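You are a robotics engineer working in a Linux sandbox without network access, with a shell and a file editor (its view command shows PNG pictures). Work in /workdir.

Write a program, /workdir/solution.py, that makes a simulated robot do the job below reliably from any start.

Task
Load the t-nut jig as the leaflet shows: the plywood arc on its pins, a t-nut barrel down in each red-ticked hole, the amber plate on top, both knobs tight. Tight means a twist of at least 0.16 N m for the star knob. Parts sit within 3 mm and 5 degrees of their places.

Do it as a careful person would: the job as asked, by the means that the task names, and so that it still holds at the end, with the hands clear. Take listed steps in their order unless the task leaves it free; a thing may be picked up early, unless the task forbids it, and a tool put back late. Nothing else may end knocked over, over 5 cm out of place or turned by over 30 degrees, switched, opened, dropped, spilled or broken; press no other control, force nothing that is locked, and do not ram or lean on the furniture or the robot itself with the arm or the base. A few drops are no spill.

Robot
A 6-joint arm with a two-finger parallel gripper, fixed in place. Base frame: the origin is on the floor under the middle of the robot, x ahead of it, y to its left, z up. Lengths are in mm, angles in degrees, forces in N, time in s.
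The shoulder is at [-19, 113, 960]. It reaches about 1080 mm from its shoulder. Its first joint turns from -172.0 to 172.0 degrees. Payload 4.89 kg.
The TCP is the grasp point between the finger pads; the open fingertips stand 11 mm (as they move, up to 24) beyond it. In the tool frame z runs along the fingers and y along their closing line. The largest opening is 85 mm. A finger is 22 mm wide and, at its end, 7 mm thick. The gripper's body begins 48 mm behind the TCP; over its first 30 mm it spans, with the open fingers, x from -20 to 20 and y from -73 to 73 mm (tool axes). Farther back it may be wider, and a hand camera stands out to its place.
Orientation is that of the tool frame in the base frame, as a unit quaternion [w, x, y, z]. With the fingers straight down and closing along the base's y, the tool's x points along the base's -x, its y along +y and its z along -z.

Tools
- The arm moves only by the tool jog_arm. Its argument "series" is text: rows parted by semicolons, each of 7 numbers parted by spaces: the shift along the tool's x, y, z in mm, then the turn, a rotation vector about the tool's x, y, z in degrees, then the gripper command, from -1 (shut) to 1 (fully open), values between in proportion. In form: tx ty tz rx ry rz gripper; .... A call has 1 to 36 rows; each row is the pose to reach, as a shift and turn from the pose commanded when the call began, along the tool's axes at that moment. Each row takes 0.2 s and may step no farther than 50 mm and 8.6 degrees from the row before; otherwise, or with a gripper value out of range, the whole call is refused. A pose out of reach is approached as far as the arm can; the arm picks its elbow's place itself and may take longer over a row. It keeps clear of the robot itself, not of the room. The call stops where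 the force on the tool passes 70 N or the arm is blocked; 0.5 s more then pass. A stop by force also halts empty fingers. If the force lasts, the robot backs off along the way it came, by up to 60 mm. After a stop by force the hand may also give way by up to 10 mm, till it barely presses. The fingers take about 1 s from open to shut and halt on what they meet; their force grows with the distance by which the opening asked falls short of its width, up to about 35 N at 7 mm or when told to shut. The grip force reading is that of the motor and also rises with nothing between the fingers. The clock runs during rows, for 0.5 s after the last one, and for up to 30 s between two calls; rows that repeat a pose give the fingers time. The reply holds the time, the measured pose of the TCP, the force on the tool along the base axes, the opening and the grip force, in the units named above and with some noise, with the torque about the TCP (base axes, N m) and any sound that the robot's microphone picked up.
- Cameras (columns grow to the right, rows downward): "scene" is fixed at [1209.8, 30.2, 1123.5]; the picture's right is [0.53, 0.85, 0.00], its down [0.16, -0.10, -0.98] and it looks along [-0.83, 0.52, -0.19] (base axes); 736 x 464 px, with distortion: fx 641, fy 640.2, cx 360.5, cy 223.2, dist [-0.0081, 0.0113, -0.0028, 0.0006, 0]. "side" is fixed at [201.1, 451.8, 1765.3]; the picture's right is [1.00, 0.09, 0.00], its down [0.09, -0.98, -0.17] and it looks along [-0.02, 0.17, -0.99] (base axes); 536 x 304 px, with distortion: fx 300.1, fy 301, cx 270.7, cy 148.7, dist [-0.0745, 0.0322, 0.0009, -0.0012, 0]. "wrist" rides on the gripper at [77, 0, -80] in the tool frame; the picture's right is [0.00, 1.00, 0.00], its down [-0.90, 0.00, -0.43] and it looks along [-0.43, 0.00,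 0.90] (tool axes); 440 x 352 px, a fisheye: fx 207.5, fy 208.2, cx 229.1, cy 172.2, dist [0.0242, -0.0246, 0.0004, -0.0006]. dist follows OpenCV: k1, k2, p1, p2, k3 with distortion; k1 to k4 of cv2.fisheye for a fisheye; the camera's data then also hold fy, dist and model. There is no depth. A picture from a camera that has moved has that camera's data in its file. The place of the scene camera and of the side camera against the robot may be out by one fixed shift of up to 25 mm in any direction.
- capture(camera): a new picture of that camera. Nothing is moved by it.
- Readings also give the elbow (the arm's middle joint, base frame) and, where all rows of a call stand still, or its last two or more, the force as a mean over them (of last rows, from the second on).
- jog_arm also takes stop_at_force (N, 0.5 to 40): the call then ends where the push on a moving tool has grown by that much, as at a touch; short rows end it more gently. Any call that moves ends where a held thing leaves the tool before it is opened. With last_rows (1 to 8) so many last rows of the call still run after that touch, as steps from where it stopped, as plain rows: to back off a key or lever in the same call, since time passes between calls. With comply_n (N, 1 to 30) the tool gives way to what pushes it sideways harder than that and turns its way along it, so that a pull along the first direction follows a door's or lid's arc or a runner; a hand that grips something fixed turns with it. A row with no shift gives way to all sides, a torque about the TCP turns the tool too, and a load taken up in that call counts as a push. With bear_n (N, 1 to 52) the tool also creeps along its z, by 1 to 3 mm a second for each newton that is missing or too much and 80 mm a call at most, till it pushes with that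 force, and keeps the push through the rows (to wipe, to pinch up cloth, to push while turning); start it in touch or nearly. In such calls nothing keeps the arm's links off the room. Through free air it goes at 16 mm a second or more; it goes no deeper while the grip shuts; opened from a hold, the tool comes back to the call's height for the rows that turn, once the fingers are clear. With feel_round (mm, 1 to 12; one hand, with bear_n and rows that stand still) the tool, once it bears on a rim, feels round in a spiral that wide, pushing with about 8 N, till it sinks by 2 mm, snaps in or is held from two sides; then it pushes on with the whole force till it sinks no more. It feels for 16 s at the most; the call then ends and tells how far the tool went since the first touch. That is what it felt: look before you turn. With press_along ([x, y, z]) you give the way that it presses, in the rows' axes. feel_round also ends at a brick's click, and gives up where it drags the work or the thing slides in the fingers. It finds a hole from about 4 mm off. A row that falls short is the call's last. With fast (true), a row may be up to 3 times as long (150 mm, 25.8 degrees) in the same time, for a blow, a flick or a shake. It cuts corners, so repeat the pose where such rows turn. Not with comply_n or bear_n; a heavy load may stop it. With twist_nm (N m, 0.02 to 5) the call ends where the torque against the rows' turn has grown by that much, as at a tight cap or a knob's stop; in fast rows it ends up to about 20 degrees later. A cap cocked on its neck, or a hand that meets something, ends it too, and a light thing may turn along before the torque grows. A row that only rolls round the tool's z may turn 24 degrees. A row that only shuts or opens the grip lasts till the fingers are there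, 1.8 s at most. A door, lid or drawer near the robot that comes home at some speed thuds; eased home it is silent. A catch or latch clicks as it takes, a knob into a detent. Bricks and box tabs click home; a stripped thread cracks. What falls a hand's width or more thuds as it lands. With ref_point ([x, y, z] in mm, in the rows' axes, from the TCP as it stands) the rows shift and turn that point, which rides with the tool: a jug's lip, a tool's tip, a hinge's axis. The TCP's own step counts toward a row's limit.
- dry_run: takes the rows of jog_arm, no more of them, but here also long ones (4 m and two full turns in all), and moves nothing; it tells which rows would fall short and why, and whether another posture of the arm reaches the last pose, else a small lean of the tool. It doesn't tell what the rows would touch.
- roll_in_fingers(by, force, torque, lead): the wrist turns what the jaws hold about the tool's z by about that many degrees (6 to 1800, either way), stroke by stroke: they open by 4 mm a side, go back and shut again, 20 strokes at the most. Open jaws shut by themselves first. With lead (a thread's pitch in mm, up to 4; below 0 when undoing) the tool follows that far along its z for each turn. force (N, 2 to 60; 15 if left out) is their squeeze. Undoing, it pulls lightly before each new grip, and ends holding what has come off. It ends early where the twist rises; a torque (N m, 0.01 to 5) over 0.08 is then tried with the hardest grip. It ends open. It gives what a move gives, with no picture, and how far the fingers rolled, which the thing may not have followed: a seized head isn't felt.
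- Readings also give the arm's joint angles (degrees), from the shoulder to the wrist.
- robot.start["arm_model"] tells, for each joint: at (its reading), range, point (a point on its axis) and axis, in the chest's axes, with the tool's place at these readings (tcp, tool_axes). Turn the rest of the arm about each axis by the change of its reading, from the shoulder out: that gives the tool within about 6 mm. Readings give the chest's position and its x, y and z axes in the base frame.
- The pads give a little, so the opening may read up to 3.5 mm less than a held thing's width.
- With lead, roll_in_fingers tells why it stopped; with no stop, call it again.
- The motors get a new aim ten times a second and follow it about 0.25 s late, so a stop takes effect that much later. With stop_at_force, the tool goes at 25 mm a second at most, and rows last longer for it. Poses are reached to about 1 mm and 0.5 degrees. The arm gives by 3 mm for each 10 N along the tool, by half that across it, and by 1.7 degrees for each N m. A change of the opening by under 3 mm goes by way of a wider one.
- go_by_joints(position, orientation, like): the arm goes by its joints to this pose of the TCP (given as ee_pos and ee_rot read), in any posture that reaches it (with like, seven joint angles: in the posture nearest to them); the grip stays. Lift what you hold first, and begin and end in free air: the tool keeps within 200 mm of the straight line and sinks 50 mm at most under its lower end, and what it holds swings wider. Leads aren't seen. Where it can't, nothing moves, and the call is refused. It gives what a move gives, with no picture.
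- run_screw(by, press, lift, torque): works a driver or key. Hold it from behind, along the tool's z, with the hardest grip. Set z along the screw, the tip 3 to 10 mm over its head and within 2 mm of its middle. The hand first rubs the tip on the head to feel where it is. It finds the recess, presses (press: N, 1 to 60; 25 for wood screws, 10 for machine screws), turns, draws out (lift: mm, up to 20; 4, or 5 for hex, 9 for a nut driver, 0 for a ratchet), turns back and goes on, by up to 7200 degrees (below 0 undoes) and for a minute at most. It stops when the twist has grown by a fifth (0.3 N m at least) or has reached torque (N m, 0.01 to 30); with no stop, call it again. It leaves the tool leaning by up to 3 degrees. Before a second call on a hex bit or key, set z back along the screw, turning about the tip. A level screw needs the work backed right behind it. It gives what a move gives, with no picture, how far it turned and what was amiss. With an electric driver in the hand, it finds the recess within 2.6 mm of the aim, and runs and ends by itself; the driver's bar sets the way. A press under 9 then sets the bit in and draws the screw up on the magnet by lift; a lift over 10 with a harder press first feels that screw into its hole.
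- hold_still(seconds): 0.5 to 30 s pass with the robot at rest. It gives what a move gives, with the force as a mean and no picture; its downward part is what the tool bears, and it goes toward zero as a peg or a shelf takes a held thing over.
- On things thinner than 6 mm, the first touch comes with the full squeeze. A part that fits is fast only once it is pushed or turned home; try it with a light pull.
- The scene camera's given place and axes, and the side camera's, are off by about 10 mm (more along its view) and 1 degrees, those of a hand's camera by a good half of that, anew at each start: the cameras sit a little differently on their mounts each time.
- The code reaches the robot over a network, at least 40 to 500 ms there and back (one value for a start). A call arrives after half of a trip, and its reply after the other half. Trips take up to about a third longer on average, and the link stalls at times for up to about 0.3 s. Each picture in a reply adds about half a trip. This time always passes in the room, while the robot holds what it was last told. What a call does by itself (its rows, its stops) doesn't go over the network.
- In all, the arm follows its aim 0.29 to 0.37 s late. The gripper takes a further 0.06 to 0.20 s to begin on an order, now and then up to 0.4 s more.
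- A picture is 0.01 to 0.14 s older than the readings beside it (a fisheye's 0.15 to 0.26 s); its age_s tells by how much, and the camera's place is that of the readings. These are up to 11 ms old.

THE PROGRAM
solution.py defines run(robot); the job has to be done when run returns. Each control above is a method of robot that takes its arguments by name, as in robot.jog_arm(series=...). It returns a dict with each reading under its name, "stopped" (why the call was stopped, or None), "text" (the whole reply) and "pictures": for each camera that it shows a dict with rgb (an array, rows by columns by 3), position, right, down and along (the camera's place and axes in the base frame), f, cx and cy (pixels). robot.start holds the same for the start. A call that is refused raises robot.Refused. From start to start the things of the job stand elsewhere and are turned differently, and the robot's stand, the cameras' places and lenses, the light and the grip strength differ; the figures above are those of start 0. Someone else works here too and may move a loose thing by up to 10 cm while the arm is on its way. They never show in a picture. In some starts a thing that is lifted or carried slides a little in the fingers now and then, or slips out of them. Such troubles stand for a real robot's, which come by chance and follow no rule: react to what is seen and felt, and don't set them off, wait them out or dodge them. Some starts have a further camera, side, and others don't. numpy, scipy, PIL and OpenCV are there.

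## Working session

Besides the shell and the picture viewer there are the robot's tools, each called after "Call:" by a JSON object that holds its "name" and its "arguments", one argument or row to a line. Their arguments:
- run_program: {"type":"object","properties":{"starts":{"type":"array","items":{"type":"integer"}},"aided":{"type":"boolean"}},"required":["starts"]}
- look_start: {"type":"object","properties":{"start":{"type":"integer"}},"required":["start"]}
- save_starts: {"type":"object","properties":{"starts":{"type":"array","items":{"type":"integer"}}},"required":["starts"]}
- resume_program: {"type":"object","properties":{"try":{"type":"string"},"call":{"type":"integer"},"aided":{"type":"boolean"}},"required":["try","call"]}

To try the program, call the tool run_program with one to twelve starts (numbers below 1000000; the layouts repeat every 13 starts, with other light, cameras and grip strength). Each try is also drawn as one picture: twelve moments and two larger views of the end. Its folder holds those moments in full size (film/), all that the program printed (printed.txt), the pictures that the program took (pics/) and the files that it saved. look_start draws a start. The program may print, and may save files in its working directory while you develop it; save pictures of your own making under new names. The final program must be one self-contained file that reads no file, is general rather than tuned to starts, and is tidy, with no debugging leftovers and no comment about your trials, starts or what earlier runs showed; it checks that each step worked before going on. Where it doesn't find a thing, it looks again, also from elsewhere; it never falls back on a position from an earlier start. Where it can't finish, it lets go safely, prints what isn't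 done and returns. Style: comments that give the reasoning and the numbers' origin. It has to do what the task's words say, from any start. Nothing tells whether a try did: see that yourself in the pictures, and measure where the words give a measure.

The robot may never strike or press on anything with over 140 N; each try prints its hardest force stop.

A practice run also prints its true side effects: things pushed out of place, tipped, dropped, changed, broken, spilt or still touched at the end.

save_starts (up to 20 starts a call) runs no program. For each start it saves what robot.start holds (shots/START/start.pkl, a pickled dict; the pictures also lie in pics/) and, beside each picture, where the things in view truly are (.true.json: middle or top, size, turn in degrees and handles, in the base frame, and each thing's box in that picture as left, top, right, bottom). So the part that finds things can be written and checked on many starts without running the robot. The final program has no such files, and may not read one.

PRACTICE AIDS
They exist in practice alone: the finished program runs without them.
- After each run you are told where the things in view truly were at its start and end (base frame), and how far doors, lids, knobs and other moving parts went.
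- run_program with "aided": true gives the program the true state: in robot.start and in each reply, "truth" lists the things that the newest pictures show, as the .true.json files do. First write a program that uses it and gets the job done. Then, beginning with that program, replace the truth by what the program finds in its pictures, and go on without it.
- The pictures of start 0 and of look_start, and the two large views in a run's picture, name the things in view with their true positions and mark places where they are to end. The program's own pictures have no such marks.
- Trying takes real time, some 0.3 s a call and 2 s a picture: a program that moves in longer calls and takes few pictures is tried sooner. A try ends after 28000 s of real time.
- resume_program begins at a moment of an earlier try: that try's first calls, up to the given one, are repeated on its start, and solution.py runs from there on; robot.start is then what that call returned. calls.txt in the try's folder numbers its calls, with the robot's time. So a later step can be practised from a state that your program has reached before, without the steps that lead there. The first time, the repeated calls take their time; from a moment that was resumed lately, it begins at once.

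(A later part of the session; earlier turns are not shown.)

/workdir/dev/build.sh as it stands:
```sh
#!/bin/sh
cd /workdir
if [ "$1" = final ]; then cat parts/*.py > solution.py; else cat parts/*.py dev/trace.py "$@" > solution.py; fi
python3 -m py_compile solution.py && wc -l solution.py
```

```bash
cd /workdir && cat parts/55_things* parts/60_space*
```

```text
# ------------------------------------------------------------------------------------------------ the parts

def slab_points(outline, top):
    """Points on a slab: 5 mm apart on its top and 2.5 mm along its rims."""
    low, high = outline.min(axis=0), outline.max(axis=0)
    grid = Grid(Pose([0, 0, 0]), (low[0], high[0]), (low[1], high[1]), 5.0)
    inside = grid.points(top)[ndimage.binary_erosion(grid.mask(outline))]
    sides = zip(outline, np.roll(outline, 1, axis=0))
    rim = np.vstack([np.linspace(a, b, int(apart(a, b) / 2.5) + 1, endpoint=False) for a, b in sides])
    return np.vstack([inside, rim, rim + top * UP])


def rings(*sizes):
    return np.vstack([circle(radius, int(2.5 * radius), z) for radius, z in sizes])


def upright_lean(axis):
    """The hand's lean at which a held part stands upright; `axis` is the part's z in the tool frame."""
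    return float(np.degrees(np.arctan2(axis[0], -axis[2])))


class Part:
    """A part of the kit, and the pose at which it was last seen. Each kind has
    number  how many the kit holds;
    shape   points on it;
    sights  the points to aim the camera at, one for each picture;
    width   what the fingers read on it;
    entry   how far above its seat it first meets the pins, the hole or the studs;
    turns   the turns about its z that leave it the same;
    leans   by how many degrees it may lean as it goes into its seat, for the sake of reach;
    noise   by how many mm a fit from one side may be out;
    least_share  how much of its contour fits, at the least, where it really is."""

    def __init__(self, pose):
        self.pose, self.ground = pose, pose.origin[2]
        self.seated, self.sure = False, False

    @property
    def points(self):
        return self.pose(self.shape)

    @property
    def middle(self):
        return self.pose((self.shape.min(axis=0) + self.shape.max(axis=0)) / 2)

    @property
    def tilt(self):
        return float(np.degrees(np.arccos(np.clip(self.pose.axes[2, 2], -1, 1))))

    def pinch(self, point, axes, depth, aside=0.0):
        """The tool pose that has this point of the part between the pads, `depth` mm from the fingertips."""
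        return Pose(self.pose(point) - axes @ [aside, 0, finger_reach(self.width) - depth], axes)

    def difference(self, a, b):
        points = np.vstack([self.sights, np.zeros(3)])
        return float(np.linalg.norm(a(points) - b(points), axis=1).max())

    def at(self, seat):
        turned = (seat.nudged([0, 0, 0, 0, 0, yaw]) for yaw in self.turns)
        return min(self.difference(self.pose, pose) for pose in turned) < self.noise + 1.5

    def strayed(self, views, pose, slack):
        """The pose that the pictures show near this one, and by how many mm it differs; (None, inf) if they show none."""
        found, share = self.fit(views, pose, slack, (4.0, 2.0, 1.3))
        return (found, self.difference(found, pose)) if share > self.least_share else (None, np.inf)


class Slab(Part):
    leans = (0,)

    @property
    def top(self):
        return self.pose(self.outline + self.shape[:, 2].max() * UP)

    def locate(self, views, uneven):
        """Measures the part near its pose. Returns whether it is there. On uneven ground it may lie aslant, as high as
        the studs' tops."""
        flat = level(at_height(self.pose.origin, self.ground), self.pose.yaw)
        fits = [self.fit(views, self.pose, FREE, (16.0, 10.0, 6.0, 3.0, 1.5))]
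        if uneven and fits[0][1] < 0.85:
            starts = [flat.nudged([0, 0, z, roll, 0, 0]) for z in range(0, 61, 15) for roll in (-25, 0, 25)]
            fits += [self.fit(views, start, FREE, (10.0, 6.0, 3.0, 1.5)) for start in starts]
        self.pose, self.score = max(fits, key=lambda fit: fit[1])
        self.sure = self.tilt < 2.5 and self.pose.origin[2] < self.ground + 2.5
        if self.sure:
            flat = level(at_height(self.pose.origin, self.ground), self.pose.yaw)
            self.pose, self.score = self.fit(views, flat, FLAT, (3.0, 1.5))
        return self.score > self.least_share

    def grasps(self):
        """Across the part, as (penalty, tool pose, opening); the fingertips end 2 to 3 mm over its underside."""
        for (penalty, point, yaw), margin, shallow in itertools.product(self.holds(), (13, 7), (0, 3)):
            tool = self.pinch(point, self.pose.axes @ hand_pose(yaw), self.depth - shallow)
            yield penalty + (13 - margin) / 3 + 2 * shallow, tool, self.width + margin


class Arc(Slab):
    name, number, width, depth, entry, turns, noise, least_share = 'plywood arc', 1, 62.0, 5.0, 12.0, [0], 0.6, 0.6
    outline = arc_outline()
    shape, sights = slab_points(outline, ARC_THICK), [(x, 5, ARC_THICK) for x in (-50, 50, 50, -50)]
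    fit = staticmethod(fit_arc)

    @staticmethod
    def holds():
        """The flat pads bridge the hollow side, which puts their middle 1.5 mm inside the arc's."""
        for angle, flip in itertools.product(range(-30, 31, 5), (0, 180)):
            yield abs(angle) / 8, ARC_CENTRE + (np.mean(ARC_RADII) - 1.5) * unit(90 - angle) + ARC_THICK / 2 * UP, flip - angle


class Plate(Slab):
    name, number, width, depth, entry, turns, noise, least_share = 'amber plate', 1, 58.0, 3.0, 18.5, [0, 180], 2.5, 0.4
    outline = rectangle(PLATE_SIZE)
    shape, sights = slab_points(outline, PLATE_THICK), [(x, 0, PLATE_THICK) for x in (-90, 90, 90, -90)]
    fit = staticmethod(fit_plate)

    @staticmethod
    def holds():
        """Best is 30 mm toward the camera's side: from there the camera sees the plate's end."""
        for along, flip in itertools.product(range(-60, 81, 10), (0, 180)):
            yield abs(along - 30) / 20, along * unit(flip) + PLATE_THICK / 2 * UP, flip


class Round(Part):
    """A head on a stem. Besides upright, it can rest at other `tilts`. Pictures of it score at least `least_score`,
    and two that score `sure_score` leave no doubt that it is upright."""

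    turns, leans = range(0, 360, 15), (0, 2, 4)

    @property
    def width(self):
        return self.stem_width if self.tilt > 160 else self.head_width

    def locate(self, views, uneven):
        """Measures the part near its pose on some surface. Returns whether it is there."""
        place = at_height(self.middle, self.ground)
        self.pose, self.score = fit_resting(views, self.shape, self.tilts, self.scores, place, uneven)
        if self.tilt < 8:
            self.pose = self.fit(views, level(self.pose.origin, 0), (2, 2, 3 if uneven else 0.2, 0.1, 0.1, 20), (2.0, 1.2))[0]
        self.sure = self.tilt < 8 and self.score > self.sure_score and abs(self.pose.origin[2] - self.ground) < 2
        return self.score > self.least_score

    def strayed(self, views, pose, slack):
        if pose.axes[2, 2] > 0.95:
            return super().strayed(views, pose, slack)
        shifts = np.vstack([circle(radius, 12) for radius in (0.5, 1.0, 2.0, 3.0)])
        scores = self.scores(views, pose, shifts) * (1 - np.linalg.norm(shifts, axis=1) / 40)
        shift = shifts[scores.argmax()]
        return (Pose(pose.origin + shift, pose.axes), np.linalg.norm(shift)) if scores.max() > 0.7 * self.least_score else (None, np.inf)

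    def grasps(self):
        """Across the head, as (penalty, tool pose, opening). A part that stands on its head is taken by its stem's end
        with the pads' lower corner, which then clears a nut's prongs.

        A leaning hand reaches farther, and a change of lean rights a part; either way it must be set down and taken
        again. The grasp starts from a lean that leaves room for the change."""
        axis = self.pose.axes[:, 2]
        yaws = heading(axis) + np.array([0, 180]) if 8 < self.tilt < 160 else range(0, 360, 15)
        for yaw, lean in itertools.product(yaws, range(-40, 41, 10)):
            axes = hand_pose(yaw, lean)
            needed = upright_lean(axes.T @ axis)
            penalty = 7 * (abs(needed) > 8) + (abs(needed) + abs(lean)) / 20 + abs(needed - np.clip(needed, *LEANS)) / 3
            if self.tilt > 160:
                holds = [(0, self.pinch((0, 0, 2.5), axes, 2.0, -7.0 * np.sign(lean)))] * (abs(lean) <= 30)
            else:
                holds = [(abs(aside) / 2 + 2 * shallow, self.pinch(self.head, axes, self.depth - shallow, aside))
                         for aside in (0, -4, 4) for shallow in (0, 2)]
            for (more, tool), margin in itertools.product(holds, (12, 7, 4)):
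                yield penalty + more + (12 - margin) / 3, tool, self.width + margin


class Knob(Round):
    name, number, entry, noise, least_share = 'star knob', 2, 0.0, 2.0, 0.4
    head, head_width, stem_width, depth = (0, 0, KNOB_HEIGHT - 6.5), 2 * KNOB_RADIUS, 2 * HUB_RADIUS, 6.0
    shape = rings((KNOB_RADIUS, KNOB_HEIGHT), (11, KNOB_HEIGHT), (5, KNOB_HEIGHT), (KNOB_RADIUS, KNOB_HEIGHT / 2), (HUB_RADIUS, 0))
    sights, tilts, least_score, sure_score = [(0, 0, KNOB_HEIGHT - 6.5)] * 2, (0, 54, 90, 180), 30, 55
    fit, scores = staticmethod(fit_knob), staticmethod(knob_scores)


class Nut(Round):
    name, number, entry, noise, least_share = 't-nut', 6, 6.7, 2.0, 0.3
    head, head_width, stem_width, depth = (0, 0, NUT_HEIGHT - FLANGE_THICK / 2), 2 * FLANGE_RADIUS, 2 * BARREL_RADIUS, 4.5
    shape = rings((FLANGE_RADIUS, NUT_HEIGHT), (FLANGE_RADIUS, NUT_HEIGHT - FLANGE_THICK), (5, NUT_HEIGHT), (BARREL_RADIUS, 0))
    sights, tilts, least_score, sure_score = [(0, 0, NUT_HEIGHT - 4)] * 2, (0, 63, 180), 14, 35
    fit, scores = staticmethod(fit_flange), staticmethod(nut_scores)


# ------------------------------------------------------------------------------------------------ keeping clear

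def raised(pose, height):
    return Pose(pose.origin + height * UP, pose.axes)


def backed(tool, distance):
    """A tool pose drawn back from a grasp: upward, but in the plane of the pads."""
    return Pose(tool.origin + distance * directions(UP - tool.axes[:, 1] * tool.axes[2, 1]), tool.axes)


def underside(tool, boxes):
    """The height of the lowest corner of these boxes."""
    return (tool(np.mean(boxes, axis=2))[:, 2] - np.ptp(boxes, axis=2) / 2 @ np.abs(tool.axes[2])).min()


class Space:
    """What the hand must keep clear of, as points on it, and the ways that do."""

    def __init__(self, arm, jig):
        self.arm, self.floor = arm, jig.origin[2]
        posts = [top - k * UP + circle(4, 6) for top in np.vstack([PINS, STUDS]) for k in np.arange(0, top[2] - BASE_TOP, 6)]
        self.fixed = jig(np.vstack([slab_points(rectangle(BASE_SIZE), BASE_TOP)] + posts))
        self.others = np.zeros((0, 3))      # the things that are no part of the job
        self.parts = []                     # loose or seated, but not in the hand
        self.load = None                    # what the hand holds, as a box in the tool frame

    def known(self, kind, seated=None):
        return [part for part in self.parts if isinstance(part, kind) and seated in (None, part.seated)]

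    def points(self, but=None):
        return np.vstack([self.fixed, self.others] + [part.points for part in self.parts if part is not but])

    def room(self, points, tool, opening, load=None):
        """The smallest gap between the hand and these points or the bench, in mm, up to 20.

        The bench's height is known far better than any outline, so 2 mm over it count like 5 mm beside something."""
        boxes = np.array(hand_boxes(opening) + HAND_REAR + ([] if load is None else [load]), float)
        middles, halves = boxes.mean(axis=2), np.ptp(boxes, axis=2) / 2
        lowest = underside(tool, boxes)
        local = tool.local(points[points[:, 2] > lowest - 20])
        local = local[np.all((local > boxes[..., 0].min(axis=0) - 20) & (local < boxes[..., 1].max(axis=0) + 20), axis=1)]
        gaps = np.abs(local[:, None] - middles) - halves
        distances = np.linalg.norm(np.maximum(gaps, 0), axis=2) + np.minimum(gaps.max(axis=2), 0)
        return min(distances.min(initial=20.0), 4 * (lowest - self.floor) - 3)

    def reaches(self, points, tool):
        """Whether the arm has a posture for this pose that keeps its wrist joints (about 70 mm round) clear."""
        joints = self.arm.posture(tool)
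        if joints is None:
            return False
        wrist = self.arm.chain(joints)[2][4:6]
        wrist = np.vstack([wrist, tool([0, 0, -WRIST_BEHIND])])
        return wrist[:, 2].min() > self.floor + 80 and np.linalg.norm(points[:, None] - wrist, axis=2).min() > 80

    def choose(self, options, but=None, least=0.7, wanted=5.0, rises=(0, 10, 20, HOVER)):
        """The best of (penalty, tool pose, opening) options that the hand can come straight down to.

        Each mm of room that an option lacks adds 2 to its penalty. Turning the camera from the robot's side, toward
        the wrist's stop and the leaflets, adds up to 1."""
        points, best = self.points(but), (np.inf, None, None)
        options = [(penalty + abs(wrap(heading(tool.axes[:, 1]) - 90 - heading(tool.origin))) / 180, tool, opening)
                   for penalty, tool, opening in options]
        for penalty, tool, opening in sorted(options, key=lambda option: option[0]):
            if penalty >= best[0]:
                break
            needed = max(least, wanted - (best[0] - penalty) / 2)
            rooms = (self.room(points, backed(tool, rise), opening) for rise in rises)
            rooms = list(itertools.takewhile(lambda room: room > needed, rooms))
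            if len(rooms) == len(rises) and self.reaches(points, tool) and self.arm.posture(backed(tool, rises[-1])) is not None:
                best = (penalty + 2 * max(0.0, wanted - min(rooms)), tool, opening)
        if best[1] is None:
            raise Trouble('the hand has no room or no reach there')
        return best[1:]

    def travel(self, goal, opening=None):
        """Takes the hand to a pose: up, across and down, no higher than keeps it and its load 9 mm clear.
        Near the end of its reach, the arm can only rise by drawing in."""
        arm, points, width = self.arm, self.points(), min(self.arm.width, 85.0)
        ends = (Pose(arm.aim, arm.aim_axes), goal)
        widths = [width, max(width, opening or width), opening or width]
        spares = [min(9.0, self.room(points, end, widths[k], self.load) - 1) for end, k in zip(ends, (0, 2))]
        rises = sorted(itertools.product((0, 15, 35, 60, 100, 170), repeat=2), key=sum)
        for heights, inward in itertools.product(rises, (0, 50, 130)):
            pulls = [np.clip(apart(end.origin, arm.chest) - 850, 0, inward * (height > 0)) for end, height in zip(ends, heights)]
            stops = [Pose(end.origin + height * UP - pull * unit(heading(end.origin)), end.axes) for end, height, pull in zip(ends, heights, pulls)]
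            if (any(pulls) or not inward) and self.passable(points, stops + [goal], widths, [spares[0], 9.0, spares[1]]):
                break
        else:
            raise Trouble('the hand has no clear way there')
        if heights[0]:
            arm.move(stops[0].origin, stops[0].axes, 25.0)
        arm.move(stops[1].origin, stops[1].axes, 40.0, opening)
        if heights[1]:
            arm.move(goal.origin, goal.axes, 25.0)

    def passable(self, points, stops, widths, spares):
        arm = self.arm
        since = (arm.aim, arm.aim_axes, arm.joints)
        for stop, width, spare in zip(stops, widths, spares):
            way = arm.path(stop.origin, stop.axes, 15.0, since)
            if way is None or any(self.room(points, Pose(*pose), width, self.load) < spare for pose in way[0]):
                return False
            since = (stop.origin, stop.axes, way[1])
        return True
```

```bash
cd /workdir && cat parts/70_scout* parts/90_job*
```

```text
# ------------------------------------------------------------------------------------------------ finding the parts

class Scout:
    """Looks for the parts and keeps the space's list of them true."""

    def __init__(self, eye, jig, space):
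        self.eye, self.jig, self.space = eye, jig, space
        self.base = jig(rectangle(BASE_SIZE) + BASE_TOP * UP)
        self.board = None           # the wooden board beside the jig; like the base, as the outline of its top
        self.grid = None            # the survey's raster,
        self.open_bench = None      # and its cells on which a part can lie
        self.empty = []             # places that looked like a part from afar, but not from near

    def look_at(self, target, views, distance):
        """A close picture of a place, about 26 degrees off the vertical and from another side than the views so far."""
        sights, options = [directions(view.camera.origin - target) for view in views], []
        for yaw, lean, aside in itertools.product(range(0, 360, 20), range(-30, 31, 15), (0, 45)):
            axes = hand_pose(yaw, lean)
            tool = Pose(target - axes @ [aside, 0, distance], axes)
            sight = directions(tool(CAMERA) - target)
            slant, *others = np.degrees(np.arccos(np.clip(np.array([UP] + sights) @ sight, -1, 1)))
            effort = np.linalg.norm(rotvec(self.eye.arm.axes.T @ axes)) / 200 + abs(lean) / 30
            options.append((sum(max(0, 35 - angle) for angle in others) / 10 + abs(slant - 26) / 10 + effort, tool, 85.0))
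        self.space.travel(*self.space.choose(options, least=12, wanted=12, rises=(0,)))
        return self.eye.look()

    def look_over(self, part, distance=75.0):
        views = []
        for sight in part.sights:
            views.append(self.look_at(part.pose(sight), views, distance))
        return views

    def measure(self, part, uneven=False):
        """Measures a loose part from near, and in doubt from nearer still. One that is not there is struck off."""
        try:
            # A slab that lies on the jig may be 60 mm higher than the survey has it.
            views = self.look_over(part, 125.0 if uneven and isinstance(part, Slab) else 75.0)
            found = part.locate(views, uneven)
            if not part.sure and (found or isinstance(part, Round)):
                for sight in itertools.islice(itertools.cycle(part.sights), 3):
                    views.append(self.look_at(part.pose(sight), views, 55.0))
                found = part.locate(views, uneven)
        except Trouble as trouble:
            print('What may be the %s cannot be looked at: %s.' % (part.name, trouble))
            found = False
        if not found:
            self.space.parts.remove(part)
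        return found

    def overview(self):
        """Takes the hand up over the jig."""
        self.space.travel(Pose(self.jig((0, -120, 200)), hand_pose(self.jig.yaw - 90, -8)), 85.0)

    def take_stock(self):
        """Forgets the loose parts, surveys the bench and measures them anew. Returns whether the kit is complete."""
        jig, space = self.jig, self.space
        self.overview()
        stands = [(-270, -240), (-270, 0), (-60, 0), (-60, -240), (150, -240), (150, 0), (350, 0), (350, -240)]
        survey = Survey([self.eye.look_from(jig((x, y, 270)), hand_pose(jig.yaw - 90, -8)) for x, y in stands], jig)
        space.parts = space.known(Part, seated=True)
        self.find_slabs(survey)
        self.find_small_parts(survey)
        return all(len(space.known(kind)) == kind.number for kind in (Arc, Nut, Plate, Knob))

    def find_slabs(self, survey):
        space, first = self.space, self.board is None
        heights = [10] if first else [10, 30, 50]       # after a mishap, a slab may lie on the jig
        if not space.known(Arc):
            space.parts.append(Arc(survey.arc(heights)))
        if not space.known(Plate):
            woods = [self.base, space.known(Arc)[0].top]
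            space.parts.append(Plate(survey.plate(heights, woods, woods if first else [self.board])))
        if first:
            self.map_others(survey, [self.base] + [slab.top for slab in space.known(Slab)])
        for slab in space.known(Slab, seated=False):
            self.measure(slab, uneven=not first)

    def map_others(self, survey, taken):
        """Enters the things that are no part of the job."""
        grid, board = survey.grid, survey.board(taken)
        self.grid, self.board = grid, board(rectangle(BOARD_SIZE) + BOARD_TOP * UP)
        heights = survey.other_heights(taken + [self.board])
        tops = grid.points(heights)[::3, ::3][heights[::3, ::3] > 0]
        self.space.others = np.vstack([tops, board(slab_points(rectangle(BOARD_SIZE), BOARD_TOP))])
        self.open_bench = survey.on_bench & ~grown(heights > 0, 5) & (grid.x < 480)     # beyond lies another job's kit

    def find_small_parts(self, survey):
        space, grid, allowed = self.space, self.grid, self.open_bench.copy()
        ground = survey.ground([self.base, self.board] + [slab.top for slab in space.known(Slab)])
        for steel in self.jig(np.vstack([SCREWS, PINS])):
            allowed &= ~grid.mask(steel + circle(7.0))
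        for kind, search in ((Knob, survey.knobs), (Nut, survey.nuts)):
            for part in space.known(Round):
                allowed &= ~grid.mask(part.middle + circle(part.head_width / 2 + (2 if part.seated else 10)))
            places = [place for place, _ in search(allowed, ground)]
            ranks = [rank + 3 * sum(apart(place, other) < 10 for other in self.empty) for rank, place in enumerate(places)]
            for index in np.argsort(ranks)[:kind.number - len(space.known(kind)) + 5]:
                if len(space.known(kind)) < kind.number:
                    near = ground[grid.mask(places[index] + circle(kind.head_width / 2 + 4))]
                    part = kind(level(places[index] + np.median(near) * UP, 0))
                    space.parts.append(part)
                    if not self.measure(part, uneven=near.max() > 0):
                        self.empty.append(places[index])

    def clearance(self, part, above):
        """A function that tells how far points are, seen from above, from whatever else stands higher than `above`
        and from the bench's edge; below zero inside."""
        grid, points = self.grid, self.space.points(but=part)
        taken = np.zeros(grid.x.shape, bool)
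        cells = np.round(grid.cells(points[points[:, 2] > above])).astype(int)
        taken[tuple(np.clip(cells[:, ::-1], 0, np.array(taken.shape) - 1).T)] = True
        free = self.open_bench & grown(~grown(taken, 3), 3)
        gaps = grid.cell * (ndimage.distance_transform_edt(free) - ndimage.distance_transform_edt(~free)).astype(np.float32)
        return lambda places: pick(gaps, grid.cells(places))


# ------------------------------------------------------------------------------------------------ the job

class Job:
    def __init__(self, arm):
        eye = Eye(arm)
        self.jig = eye.find_jig()
        self.space = Space(arm, self.jig)
        self.scout = Scout(eye, self.jig, self.space)
        self.hand = Hand(arm, self.scout)
        self.mapped = False     # whether all loose parts lie where the space has them, as far as is known

    @staticmethod
    def sits(part, views):
        """Whether the pictures show a part in its seat."""
        return part.strayed(views, part.pose, SEATED)[1] < part.noise + 1.5

    def load(self, kind, seat):
        """Puts a part of this kind into its seat and checks it there. After a trouble, the bench is surveyed anew."""
        for _ in range(8):
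            try:
                if not self.mapped:
                    self.hand.free()
                    self.mapped = self.scout.take_stock()
                part = self.hand.put(kind, seat)
                part.pose = seat
                if not self.sits(part, self.scout.look_over(part) if kind is not Nut else [self.scout.eye.look()]):
                    raise Trouble('the %s does not sit right' % kind.name)
                part.seated = True
                return part
            except Trouble as trouble:
                print('Looking again: %s.' % trouble)
                self.mapped = False
        raise Trouble('the %s could not be loaded' % kind.name)

    def load_nuts(self, arc):
        """Fills the ticked holes, and looks at all nuts once more before the plate covers them."""
        holes = ticked_holes(self.scout.look_over(arc), arc.pose)
        if len(holes) != Nut.number:
            holes = ticked_holes(self.scout.look_over(arc, 55.0), arc.pose)
        if not holes:
            raise Trouble('the arc shows no red ticks')
        seats = [Pose(arc.pose(hole - Nut.entry * UP), self.jig.axes) for hole in holes]
        for _ in range(3):
            for seat in seats:
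                if not any(nut.at(seat) for nut in self.space.known(Nut, seated=True)):
                    self.load(Nut, seat)
            views = self.scout.look_over(arc)
            strays = [nut for nut in self.space.known(Nut, seated=True) if not self.sits(nut, views)]
            if not strays:
                return
            for nut in strays:
                nut.seated = self.mapped = False
        raise Trouble('the t-nuts do not stay in their holes')

    def work(self):
        jig = self.jig
        self.load_nuts(self.load(Arc, Pose(jig(BASE_TOP * UP), jig.axes)))
        flanges = BASE_TOP + ARC_THICK + NUT_HEIGHT - Nut.entry
        self.load(Plate, Pose(jig(at_height(STUDS.mean(axis=0), flanges)), jig.axes))
        for stud in STUDS:
            self.load(Knob, Pose(jig(at_height(stud, flanges + PLATE_THICK)), jig.axes))

    def missing(self):
        counts = [(kind.number - len(self.space.known(kind, seated=True)), kind.name) for kind in (Arc, Nut, Plate, Knob)]
        return ', '.join('%d x %s' % count for count in counts if count[0] > 0)


def run(robot):
    try:
        job = Job(Arm(robot))
    except Trouble as trouble:
        print('Nothing is loaded: %s.' % trouble)
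        return
    try:
        job.work()
    except Trouble as trouble:
        print('Not finished: %s. Still to be loaded: %s.' % (trouble, job.missing()))
        with contextlib.suppress(Trouble):
            job.hand.free()
    with contextlib.suppress(Trouble):
        job.scout.overview()
```

```bash
cd /workdir && cat parts/80_hand* dev/drop.py dev/trace.py
```

```text
# ------------------------------------------------------------------------------------------------ handling the parts

def leaned(pose, degrees):
    """A pose with its top tipped toward the robot; a hand that leans so reaches 4 mm farther for each degree."""
    return Pose(pose.origin, from_rotvec(degrees * np.cross(unit(heading(pose.origin)), UP)) @ pose.axes)


class Hand:
    """Takes parts, sets them down and puts them into their seats."""

    def __init__(self, arm, scout):
        self.arm, self.scout, self.eye, self.space = arm, scout, scout.eye, scout.space
        self.part, self.held = None, None       # the part in the fingers, and its pose in the tool frame
        self.tried = []                         # the tool poses of all grasps so far

    def hold(self, part, held):
        self.part, self.held = part, held
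        self.space.load = None if part is None else np.array([held(part.shape).min(axis=0), held(part.shape).max(axis=0)]).T

    def confirm(self, part):
        """Makes sure that a part still lies where it was measured; someone else may have moved it."""
        if part.strayed([self.eye.look()], part.pose, LYING)[1] > part.noise + 1.5:
            self.scout.empty.append(part.middle)
            raise Trouble('the %s is not where it was measured' % part.name)

    def plan(self, part, least=0.7):
        """The best grasp of a part. One that was tried at the same place before has failed, so others come first."""
        tried = [tool for tool in self.tried if apart(tool.origin, part.middle) < 100]

        def repeats(tool):
            return sum(np.linalg.norm(tool.origin - other.origin) < 2 and abs(tool.axes[:, 1] @ other.axes[:, 1]) > 0.99 for other in tried)

        options = [(penalty + 8 * repeats(tool), tool, opening) for penalty, tool, opening in part.grasps() if repeats(tool) < 2]
        return self.space.choose(options, but=part, least=least)

    def grasp(self, part, tool, opening):
        arm = self.arm
        self.space.travel(backed(tool, HOVER), opening)
        self.confirm(part)
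        self.tried.append(tool)
        pads = np.array([0, 0, finger_reach(part.width) - 4])
        if arm.ease(tool(pads) - arm.axes @ pads, step=3.0, stop_at_force=6):
            raise Trouble('the fingers met something beside the %s' % part.name)
        self.confirm(part)
        # The closing pads centre the part between them and square it to themselves.
        planned, (x, _, z) = tool.inverse().times(part.pose), arm.tool.local(part.pose.origin)
        if abs(arm.grip(0) - part.width) > 4:
            raise Trouble('the fingers did not close on the %s' % part.name)
        self.space.parts.remove(part)
        self.hold(part, Pose([x, planned.origin[1], z], planned.axes))

    def lift(self):
        above = backed(self.arm.tool, HOVER)
        if self.arm.posture(above, bend=5.0) is not None:
            self.arm.ease(above.origin, step=5.0)

    def release(self, opening):
        """Opens the fingers and draws them up. The part is entered as it was let go."""
        part = self.part
        part.pose = self.arm.tool.times(self.held)
        self.arm.grip(opening)
        self.hold(None, None)
        self.space.parts.append(part)
        self.lift()
        return part

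    def fetch(self, kind):
        """Ends with a part of this kind upright in an upright hand."""
        space = self.space

        def order(part):        # what lies on the jig is in the way, and goes first
            return 10 * part.tilt + apart(part.middle, self.arm.chest) - 3000 * (part.points[:, 2].min() > space.floor + 6)

        for _ in range(8):
            loose = sorted(space.known(kind, seated=False), key=order)
            if not loose:
                raise Trouble('no %s was found' % kind.name)
            for part in loose:
                with contextlib.suppress(Trouble):
                    grasp = self.plan(part)
                    break
            else:
                self.shove(loose[0])
                continue
            self.grasp(part, *grasp)
            self.lift()
            if abs(upright_lean(self.held.axes[:, 2])) < 5:
                return
            self.set_down()
            self.find_again(part, space.floor)
        raise Trouble('the %s does not come upright' % kind.name)

    def find_again(self, part, ground):
        """Measures a part that the hand has just left, and that may have settled or toppled."""
        place = part.pose.origin if isinstance(part, Slab) else part.middle
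        part.pose, part.ground = level(at_height(place, ground), part.pose.yaw), ground
        if not self.scout.measure(part, uneven=isinstance(part, Slab) or ground > self.space.floor + 2):
            raise Trouble('the %s did not stay where it was left' % part.name)

    def shove(self, part):
        """Pushes a part that lies too close to something with the shut fingers, just as far as makes room to take it."""
        arm, space, start = self.arm, self.space, part.pose
        low = max(part.points[:, 2].min(), space.floor)
        clearance, options = self.scout.clearance(part, low + 3), []
        needed = min(clearance(part.points).min(), 3.0) - 2.0
        for bearing in start.yaw + np.arange(0, 360, 90 if isinstance(part, Slab) else 30):
            frame, ahead = level(at_height(part.middle, low + 3 + finger_reach(0)), bearing), unit(bearing)
            local = frame.local(part.points)
            rear = local[np.abs(local[:, 1]) < 11, 0].min()
            # The pair of fingers is 15 mm thick and 22 mm wide; its wide side pushes straighter.
            pushers = [(2 * (half > 8), Pose(frame([rear - half - 4, 0, 0]), hand_pose(bearing + yaw)), 0.0)
                       for yaw, half in ((90, 7.5), (-90, 7.5), (0, 11.0), (180, 11.0))]
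            with contextlib.suppress(Trouble):
                tool, _ = space.choose(pushers, least=1.5)
                for distance in range(15, 151, 15):
                    end = Pose(tool.origin + (distance + 4) * ahead, tool.axes)
                    part.pose = Pose(start.origin + distance * ahead, start.axes)
                    if clearance(part.points).min() < needed:
                        break
                    space.choose([(0, end, 0.0)], but=part, least=1.5)
                    with contextlib.suppress(Trouble):
                        self.plan(part, least=4.5)
                        options.append((distance, tool, end, part.pose))
                        break
            part.pose = start
        if not options:
            raise Trouble('the fingers find no room at the %s' % part.name)
        _, tool, end, goal = min(options, key=lambda option: option[0])
        space.travel(raised(tool, HOVER), 0.0)
        self.confirm(part)
        if arm.ease(tool.origin, step=3.0, stop_at_force=6) or arm.ease(end.origin, step=4.0, stop_at_force=12):
            raise Trouble('the %s does not slide' % part.name)
        arm.ease(arm.tcp + 3 * directions(tool.origin - end.origin))
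        self.lift()
        part.pose = goal
        self.find_again(part, part.ground)

    def set_down(self):
        """Stands the held part on a free spot in easy reach, as upright as the hand's lean allows."""
        arm, space, part, grid = self.arm, self.space, self.part, self.scout.grid
        spots = grid.points()[::16, ::16][grid.x[::16, ::16] < 360]
        spots = spots[np.linalg.norm((spots - arm.chest)[:, :2], axis=1) < 900]
        lean = np.clip(upright_lean(self.held.axes[:, 2]), *LEANS)
        clearance, options = self.scout.clearance(None, space.floor), []
        for yaw in self.scout.jig.yaw + np.arange(0, 360, 30):
            hand = Pose([0, 0, 0], hand_pose(yaw, lean))
            points = hand(self.held(part.shape))
            lowest = min(points[:, 2].min(), underside(hand, hand_boxes(part.width) + HAND_REAR) - 2)
            tcps = spots - at_height(points.mean(axis=0), lowest)
            options += [(apart(tcp, arm.tcp) / 200 + max(0, 50 - room) / 5, Pose(tcp, hand.axes), part.width + 10)
                        for tcp, room in zip(tcps, clearance(tcps[:, None] + points[::5]).min(axis=1)) if room > 6]
        tool, opening = space.choose(options, least=4)
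        space.travel(raised(tool, HOVER))
        if not arm.ease(tool.origin + 4 * UP, step=3.0, stop_at_force=6):
            arm.ease(tool.origin - 2 * UP, step=1.0, stop_at_force=3)
        self.release(opening)

    def over(self, part, held, seat):
        """The tool pose and the opening that suit a part in its seat best."""
        seats = [(lean, leaned(seat, lean).nudged([0, 0, 0, 0, 0, yaw])) for lean in part.leans for yaw in part.turns]
        return self.space.choose([(2 * lean + penalty, pose.times(held.inverse()), part.width + margin)
                                  for lean, pose in seats for penalty, margin in ((0, 10), (1.5, 6))], but=part)

    def present(self, seat, tolerance):
        """Brings the held part over its seat and checks how it sits in the fingers: it may have slid.
        Returns the opening to let go with."""
        arm, part = self.arm, self.part
        for _ in range(3):
            tool, opening = self.over(part, self.held, seat)
            self.space.travel(raised(tool, part.entry + 20))
            found, shift = part.strayed([self.eye.look()], arm.tool.times(self.held), HELD)
            if shift < tolerance:
                return opening
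            if found is None or isinstance(part, Knob):     # a knob must be on the wrist's axis to be turned
                break
            self.hold(part, arm.tool.inverse().times(found))
        raise Trouble('the %s has slid in the fingers' % part.name)

    def insert(self, seat):
        """Lowers the held part into its seat. Where it lands on a rim instead, it is tried again a little to the side,
        and a smaller shift in the fingers is believed. Returns the opening to let go with."""
        arm, part = self.arm, self.part
        for tolerance, offsets in ((2, np.zeros((2, 3))), (1, circle(0.8, 6)), (1, circle(1.6, 10))):
            opening = self.present(seat, tolerance * part.noise)
            for place in seat.origin + offsets:
                arm.ease(place + (part.entry + 2.5) * UP - arm.axes @ self.held.origin, step=3.0, stop_at_force=10)
                arm.ease(place - 2.5 * UP - arm.axes @ self.held.origin, step=1.0, comply_n=2, stop_at_force=6)
                if arm.tool(self.held.origin)[2] < seat.origin[2] + 2.5:
                    return opening
                arm.ease(arm.tcp + 2.5 * UP)
            self.lift()
        raise Trouble('the %s does not go into its seat' % part.name)

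    def tighten(self):
        """Runs the held knob down its stud (5.6 turns of 1.25 mm) till it takes 0.3 N m, about twice what is asked."""
        arm = self.arm
        for _ in range(5):
            stopped = arm.read(arm.robot.roll_in_fingers(by=1800, force=20, torque=0.3, lead=1.25))['stopped']
            arm.aim, arm.aim_axes, arm.opening = arm.tcp, arm.axes, arm.width
            if stopped and 'rose to the torque' in stopped:
                return
        raise Trouble('the knob does not get tight')

    def put(self, kind, seat):
        """Puts a part of this kind into its seat, unless a mishap has left one there, and returns it."""
        loose = self.space.known(kind, seated=False)
        if kind is not Knob:
            for part in loose:
                if part.at(seat):
                    return part
            self.fetch(kind)
            return self.release(self.insert(seat))
        # A knob on the stud may have taken the thread, so it is never pulled at.
        started = [knob for knob in loose if any(knob.at(raised(seat, height)) for height in (0, 3.5, THREAD))]
        if started:
            knob = started[0]
            nominal = knob.pinch(knob.head, hand_pose(knob.pose.yaw), knob.depth).inverse().times(knob.pose)
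            self.grasp(knob, *self.over(knob, nominal, Pose(at_height(seat.origin, knob.pose.origin[2]))))
        else:
            self.fetch(Knob)
            self.insert(raised(seat, THREAD))
        self.tighten()
        return self.release(self.arm.opening)

    def free(self):
        """After a trouble: sets down what the fingers still hold, and draws them clear."""
        arm = self.arm
        arm.rest()
        if self.part and arm.width > self.part.width - 4 and arm.opening == 0:
            self.lift()
            self.set_down()
        else:
            self.hold(None, None)
            arm.grip(min(arm.width + 8, 85.0))
            self.lift()

# ---- dev only: opens the fingers in mid-carry, to practise the recoveries
BUDGET={'Arc':1,'Nut':2,'Plate':1,'Knob':1}; HANDS=[]; RNG=[]
_hi=Hand.__init__
def _init(self,*a): _hi(self,*a); HANDS.append(self); RNG.append(np.random.default_rng(int(abs(self.eye.mount[0])*1e6)))
Hand.__init__=_init
_jog=Arm.jog
def _dropjog(self,poses,**o):
    h=HANDS[0] if HANDS else None
    if h and h.part and 'present' in TAG and not o and len(poses)>=4:
        k=type(h.part).__name__; rng=RNG[0]
        if BUDGET[k]>0 and rng.random()<(0.35 if k=='Nut' else 0.7):
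            BUDGET[k]-=1; n=len(poses); j=int(min(n-1,n*rng.random()**0.6))
            rows=[np.r_[self.aim_axes.T@(t-self.aim),rotvec(self.aim_axes.T@a),-1 if i<j else min(1,(h.part.width+14)/42.5-1)] for i,(t,a) in enumerate(poses)]
            tr('DROP',k,j,n)
            self.read(self.robot.jog_arm(series='; '.join(' '.join('%.3f'%v for v in r) for r in rows+rows[-1:]*2)))
            r=self.read(self.robot.jog_arm(series='0 0 0 0 0 0 -1; 0 0 0 0 0 0 -1')); r['stopped']='stopped in row 1: dev drop; x'; return r
    return _jog(self,poses,**o)
Arm.jog=_dropjog


# ---- dev only: records pictures, truth and a trace
import pickle, time, traceback
np.set_printoptions(suppress=True,linewidth=170,precision=2)
TAG=[]; T0=time.time(); STATE={}; TR=open('trace.txt','w'); SPY=[]; NP=[0]
def tr(*a): print(' '*len(TAG),*a,file=TR,flush=True)
class Spy:
    def __init__(s,robot): s._r=robot; s.last=robot.start; s.truth=robot.start.get('truth'); s.n=0; SPY.append(s)
    def __getattr__(s,k):
        f=getattr(s._r,k)
        if not callable(f) or k=='Refused': return f
        def g(**kw):
            r=f(**kw); s.n+=1
            if k=='capture':
                s.truth=r.get('truth'); pic=r['pictures'][kw['camera']]
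                e=dict(tag='/'.join(TAG),call=s.n,pos=s.last['ee_pos'],rot=s.last['ee_rot'],w=s.last['gripper_width'],pic=pic,truth=s.truth,cam=kw['camera'],state=dict(STATE))
                with open('log.pkls','ab') as fh: pickle.dump(e,fh)
                tr('#%d pic %d'%(s.n,NP[0])); NP[0]+=1
            elif 'ee_pos' in r:
                s.last=r
                if k!='hold_still':
                    w,x,y,z=r['ee_rot']; R=Rotation.from_quat([x,y,z,w]).as_matrix(); o={a:b for a,b in kw.items() if a!='series'}
                    tr('#%d %s t%.0f'%(s.n,k[:4],r['t']),np.array(r['ee_pos']),'yaw %.2f lean %.2f side %.2f w %.1f'%(heading(R[:,1])+90,np.degrees(np.arctan2(R[2,0],-R[2,2])),np.degrees(np.arcsin(R[2,1])),r['gripper_width']),'F',np.array(r['contact_force']),'rows',kw.get('series','').count(';')+1,o or '',(r['stopped'] or '')[:110],r.get('sounds') or r.get('sound') or '')
                if r.get('stopped') and 'as was asked' not in r['stopped'] or 'sound' in r['text'].lower(): tr('TEXT',r['text'][:300].replace('\n',' | '),'...',r['text'][-300:].replace('\n',' | '))
            return r
        return g
def desc(v):
    if isinstance(v,Part): return '%s@%s/%d%s'%(type(v).__name__,v.middle,v.tilt,' s%.2f'%v.score if hasattr(v,'score') else '')
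    if isinstance(v,Pose): return 'P(%s rv%s)'%(v.origin,rotvec(v.axes))
    if isinstance(v,type): return v.__name__
    if isinstance(v,(list,tuple)): return '['+' '.join(desc(x) for x in v[:3])+']'
    if isinstance(v,View): return 'V'
    if isinstance(v,float): return '%.2f'%v
    return str(v)[:60]
def true_of(part,place):
    T=[t for t in SPY[0].truth or [] if {'Arc':'plywood arc','Plate':'amber','Knob':'star knob','Nut':'long t-nut'}[type(part).__name__] in t['name']]
    if not T: return ''
    t=min(T,key=lambda t:np.linalg.norm(place-t['centre'])); return 'TRUE %s yaw %s tilt %s'%(t['centre'],t['yaw'],t['tilt'])
def watch(cls,name,quiet=False):
    f=getattr(cls,name)
    def g(self,*a,**k):
        t=time.time()
        if isinstance(self,Scout): STATE.update(mount=self.eye.mount,jig=(self.jig.origin,self.jig.yaw))
        if not quiet: tr('>',name,' '.join(desc(x) for x in a))
        TAG.append(name)
        try: r=f(self,*a,**k)
        except Trouble as e: TAG.pop(); tr('<!',name,e); raise
        TAG.pop()
        extra=''
        if name=='strayed': extra='of %s rel %s %s'%(desc(a[1]),desc(a[1].inverse().times(r[0])) if r[0] else '',true_of(self,a[1].origin))
        if name=='locate': extra=desc(self)+' yaw %.1f '%self.pose.yaw+true_of(self,self.middle)
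        if r is not None or time.time()-t>20: tr('<',name,desc(r),extra,'%.0fs'%(time.time()-t))
        return r
    setattr(cls,name,g)
for c in (Job,Hand,Scout):
    for n in dir(c):
        if n[0]!='_' and n not in ('hold','look_at','look_over','work','lift','sits','missing','clearance','over','plan','find_slabs','find_small_parts') and callable(getattr(c,n)): watch(c,n)
watch(Hand,'over',True); watch(Eye,'find_jig')
for c in (Part,Slab,Round):
    for n in ('strayed','locate'):
        if n in c.__dict__ and (c,n)!=(Part,'strayed') : watch(c,n,True)
Slab.strayed=Part.strayed; watch(Slab,'strayed',True)
for n in ('knobs','nuts'):
    def wrapf(f,n=n):
        def g(self,*a):
            r=f(self,*a); tr('CAND',n,' '.join('(%.0f,%.0f)%.2f'%(p[0],p[1],s) for p,s in r)); return r
        return g
    setattr(Survey,n,wrapf(getattr(Survey,n)))
_trace=trace
def trace(*a):
    r=_trace(*a); tr('   share %.2f'%r[1]) if 'strayed' in TAG and a[2] is not knob_contour else None; return r
_run=run
def run(robot):
    try: _run(Spy(robot))
    except Exception: tr(traceback.format_exc()); print(traceback.format_exc()[-900:])
    print('real %.0f sim %.0f pics %d'%(time.time()-T0,SPY[0].last['t'],NP[0]))
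```

```bash
cd /workdir && sed -i "s/'star knob', 2, 0.0, 2.0, 0.4/'star knob', 2, 0.0, 1.25, 0.4/" parts/55_things.py && grep -n "star knob'" parts/55_things.py && sh dev/build.sh
```

```text
174:    name, number, entry, noise, least_share = 'star knob', 2, 0.0, 1.25, 0.4
1774 solution.py
```

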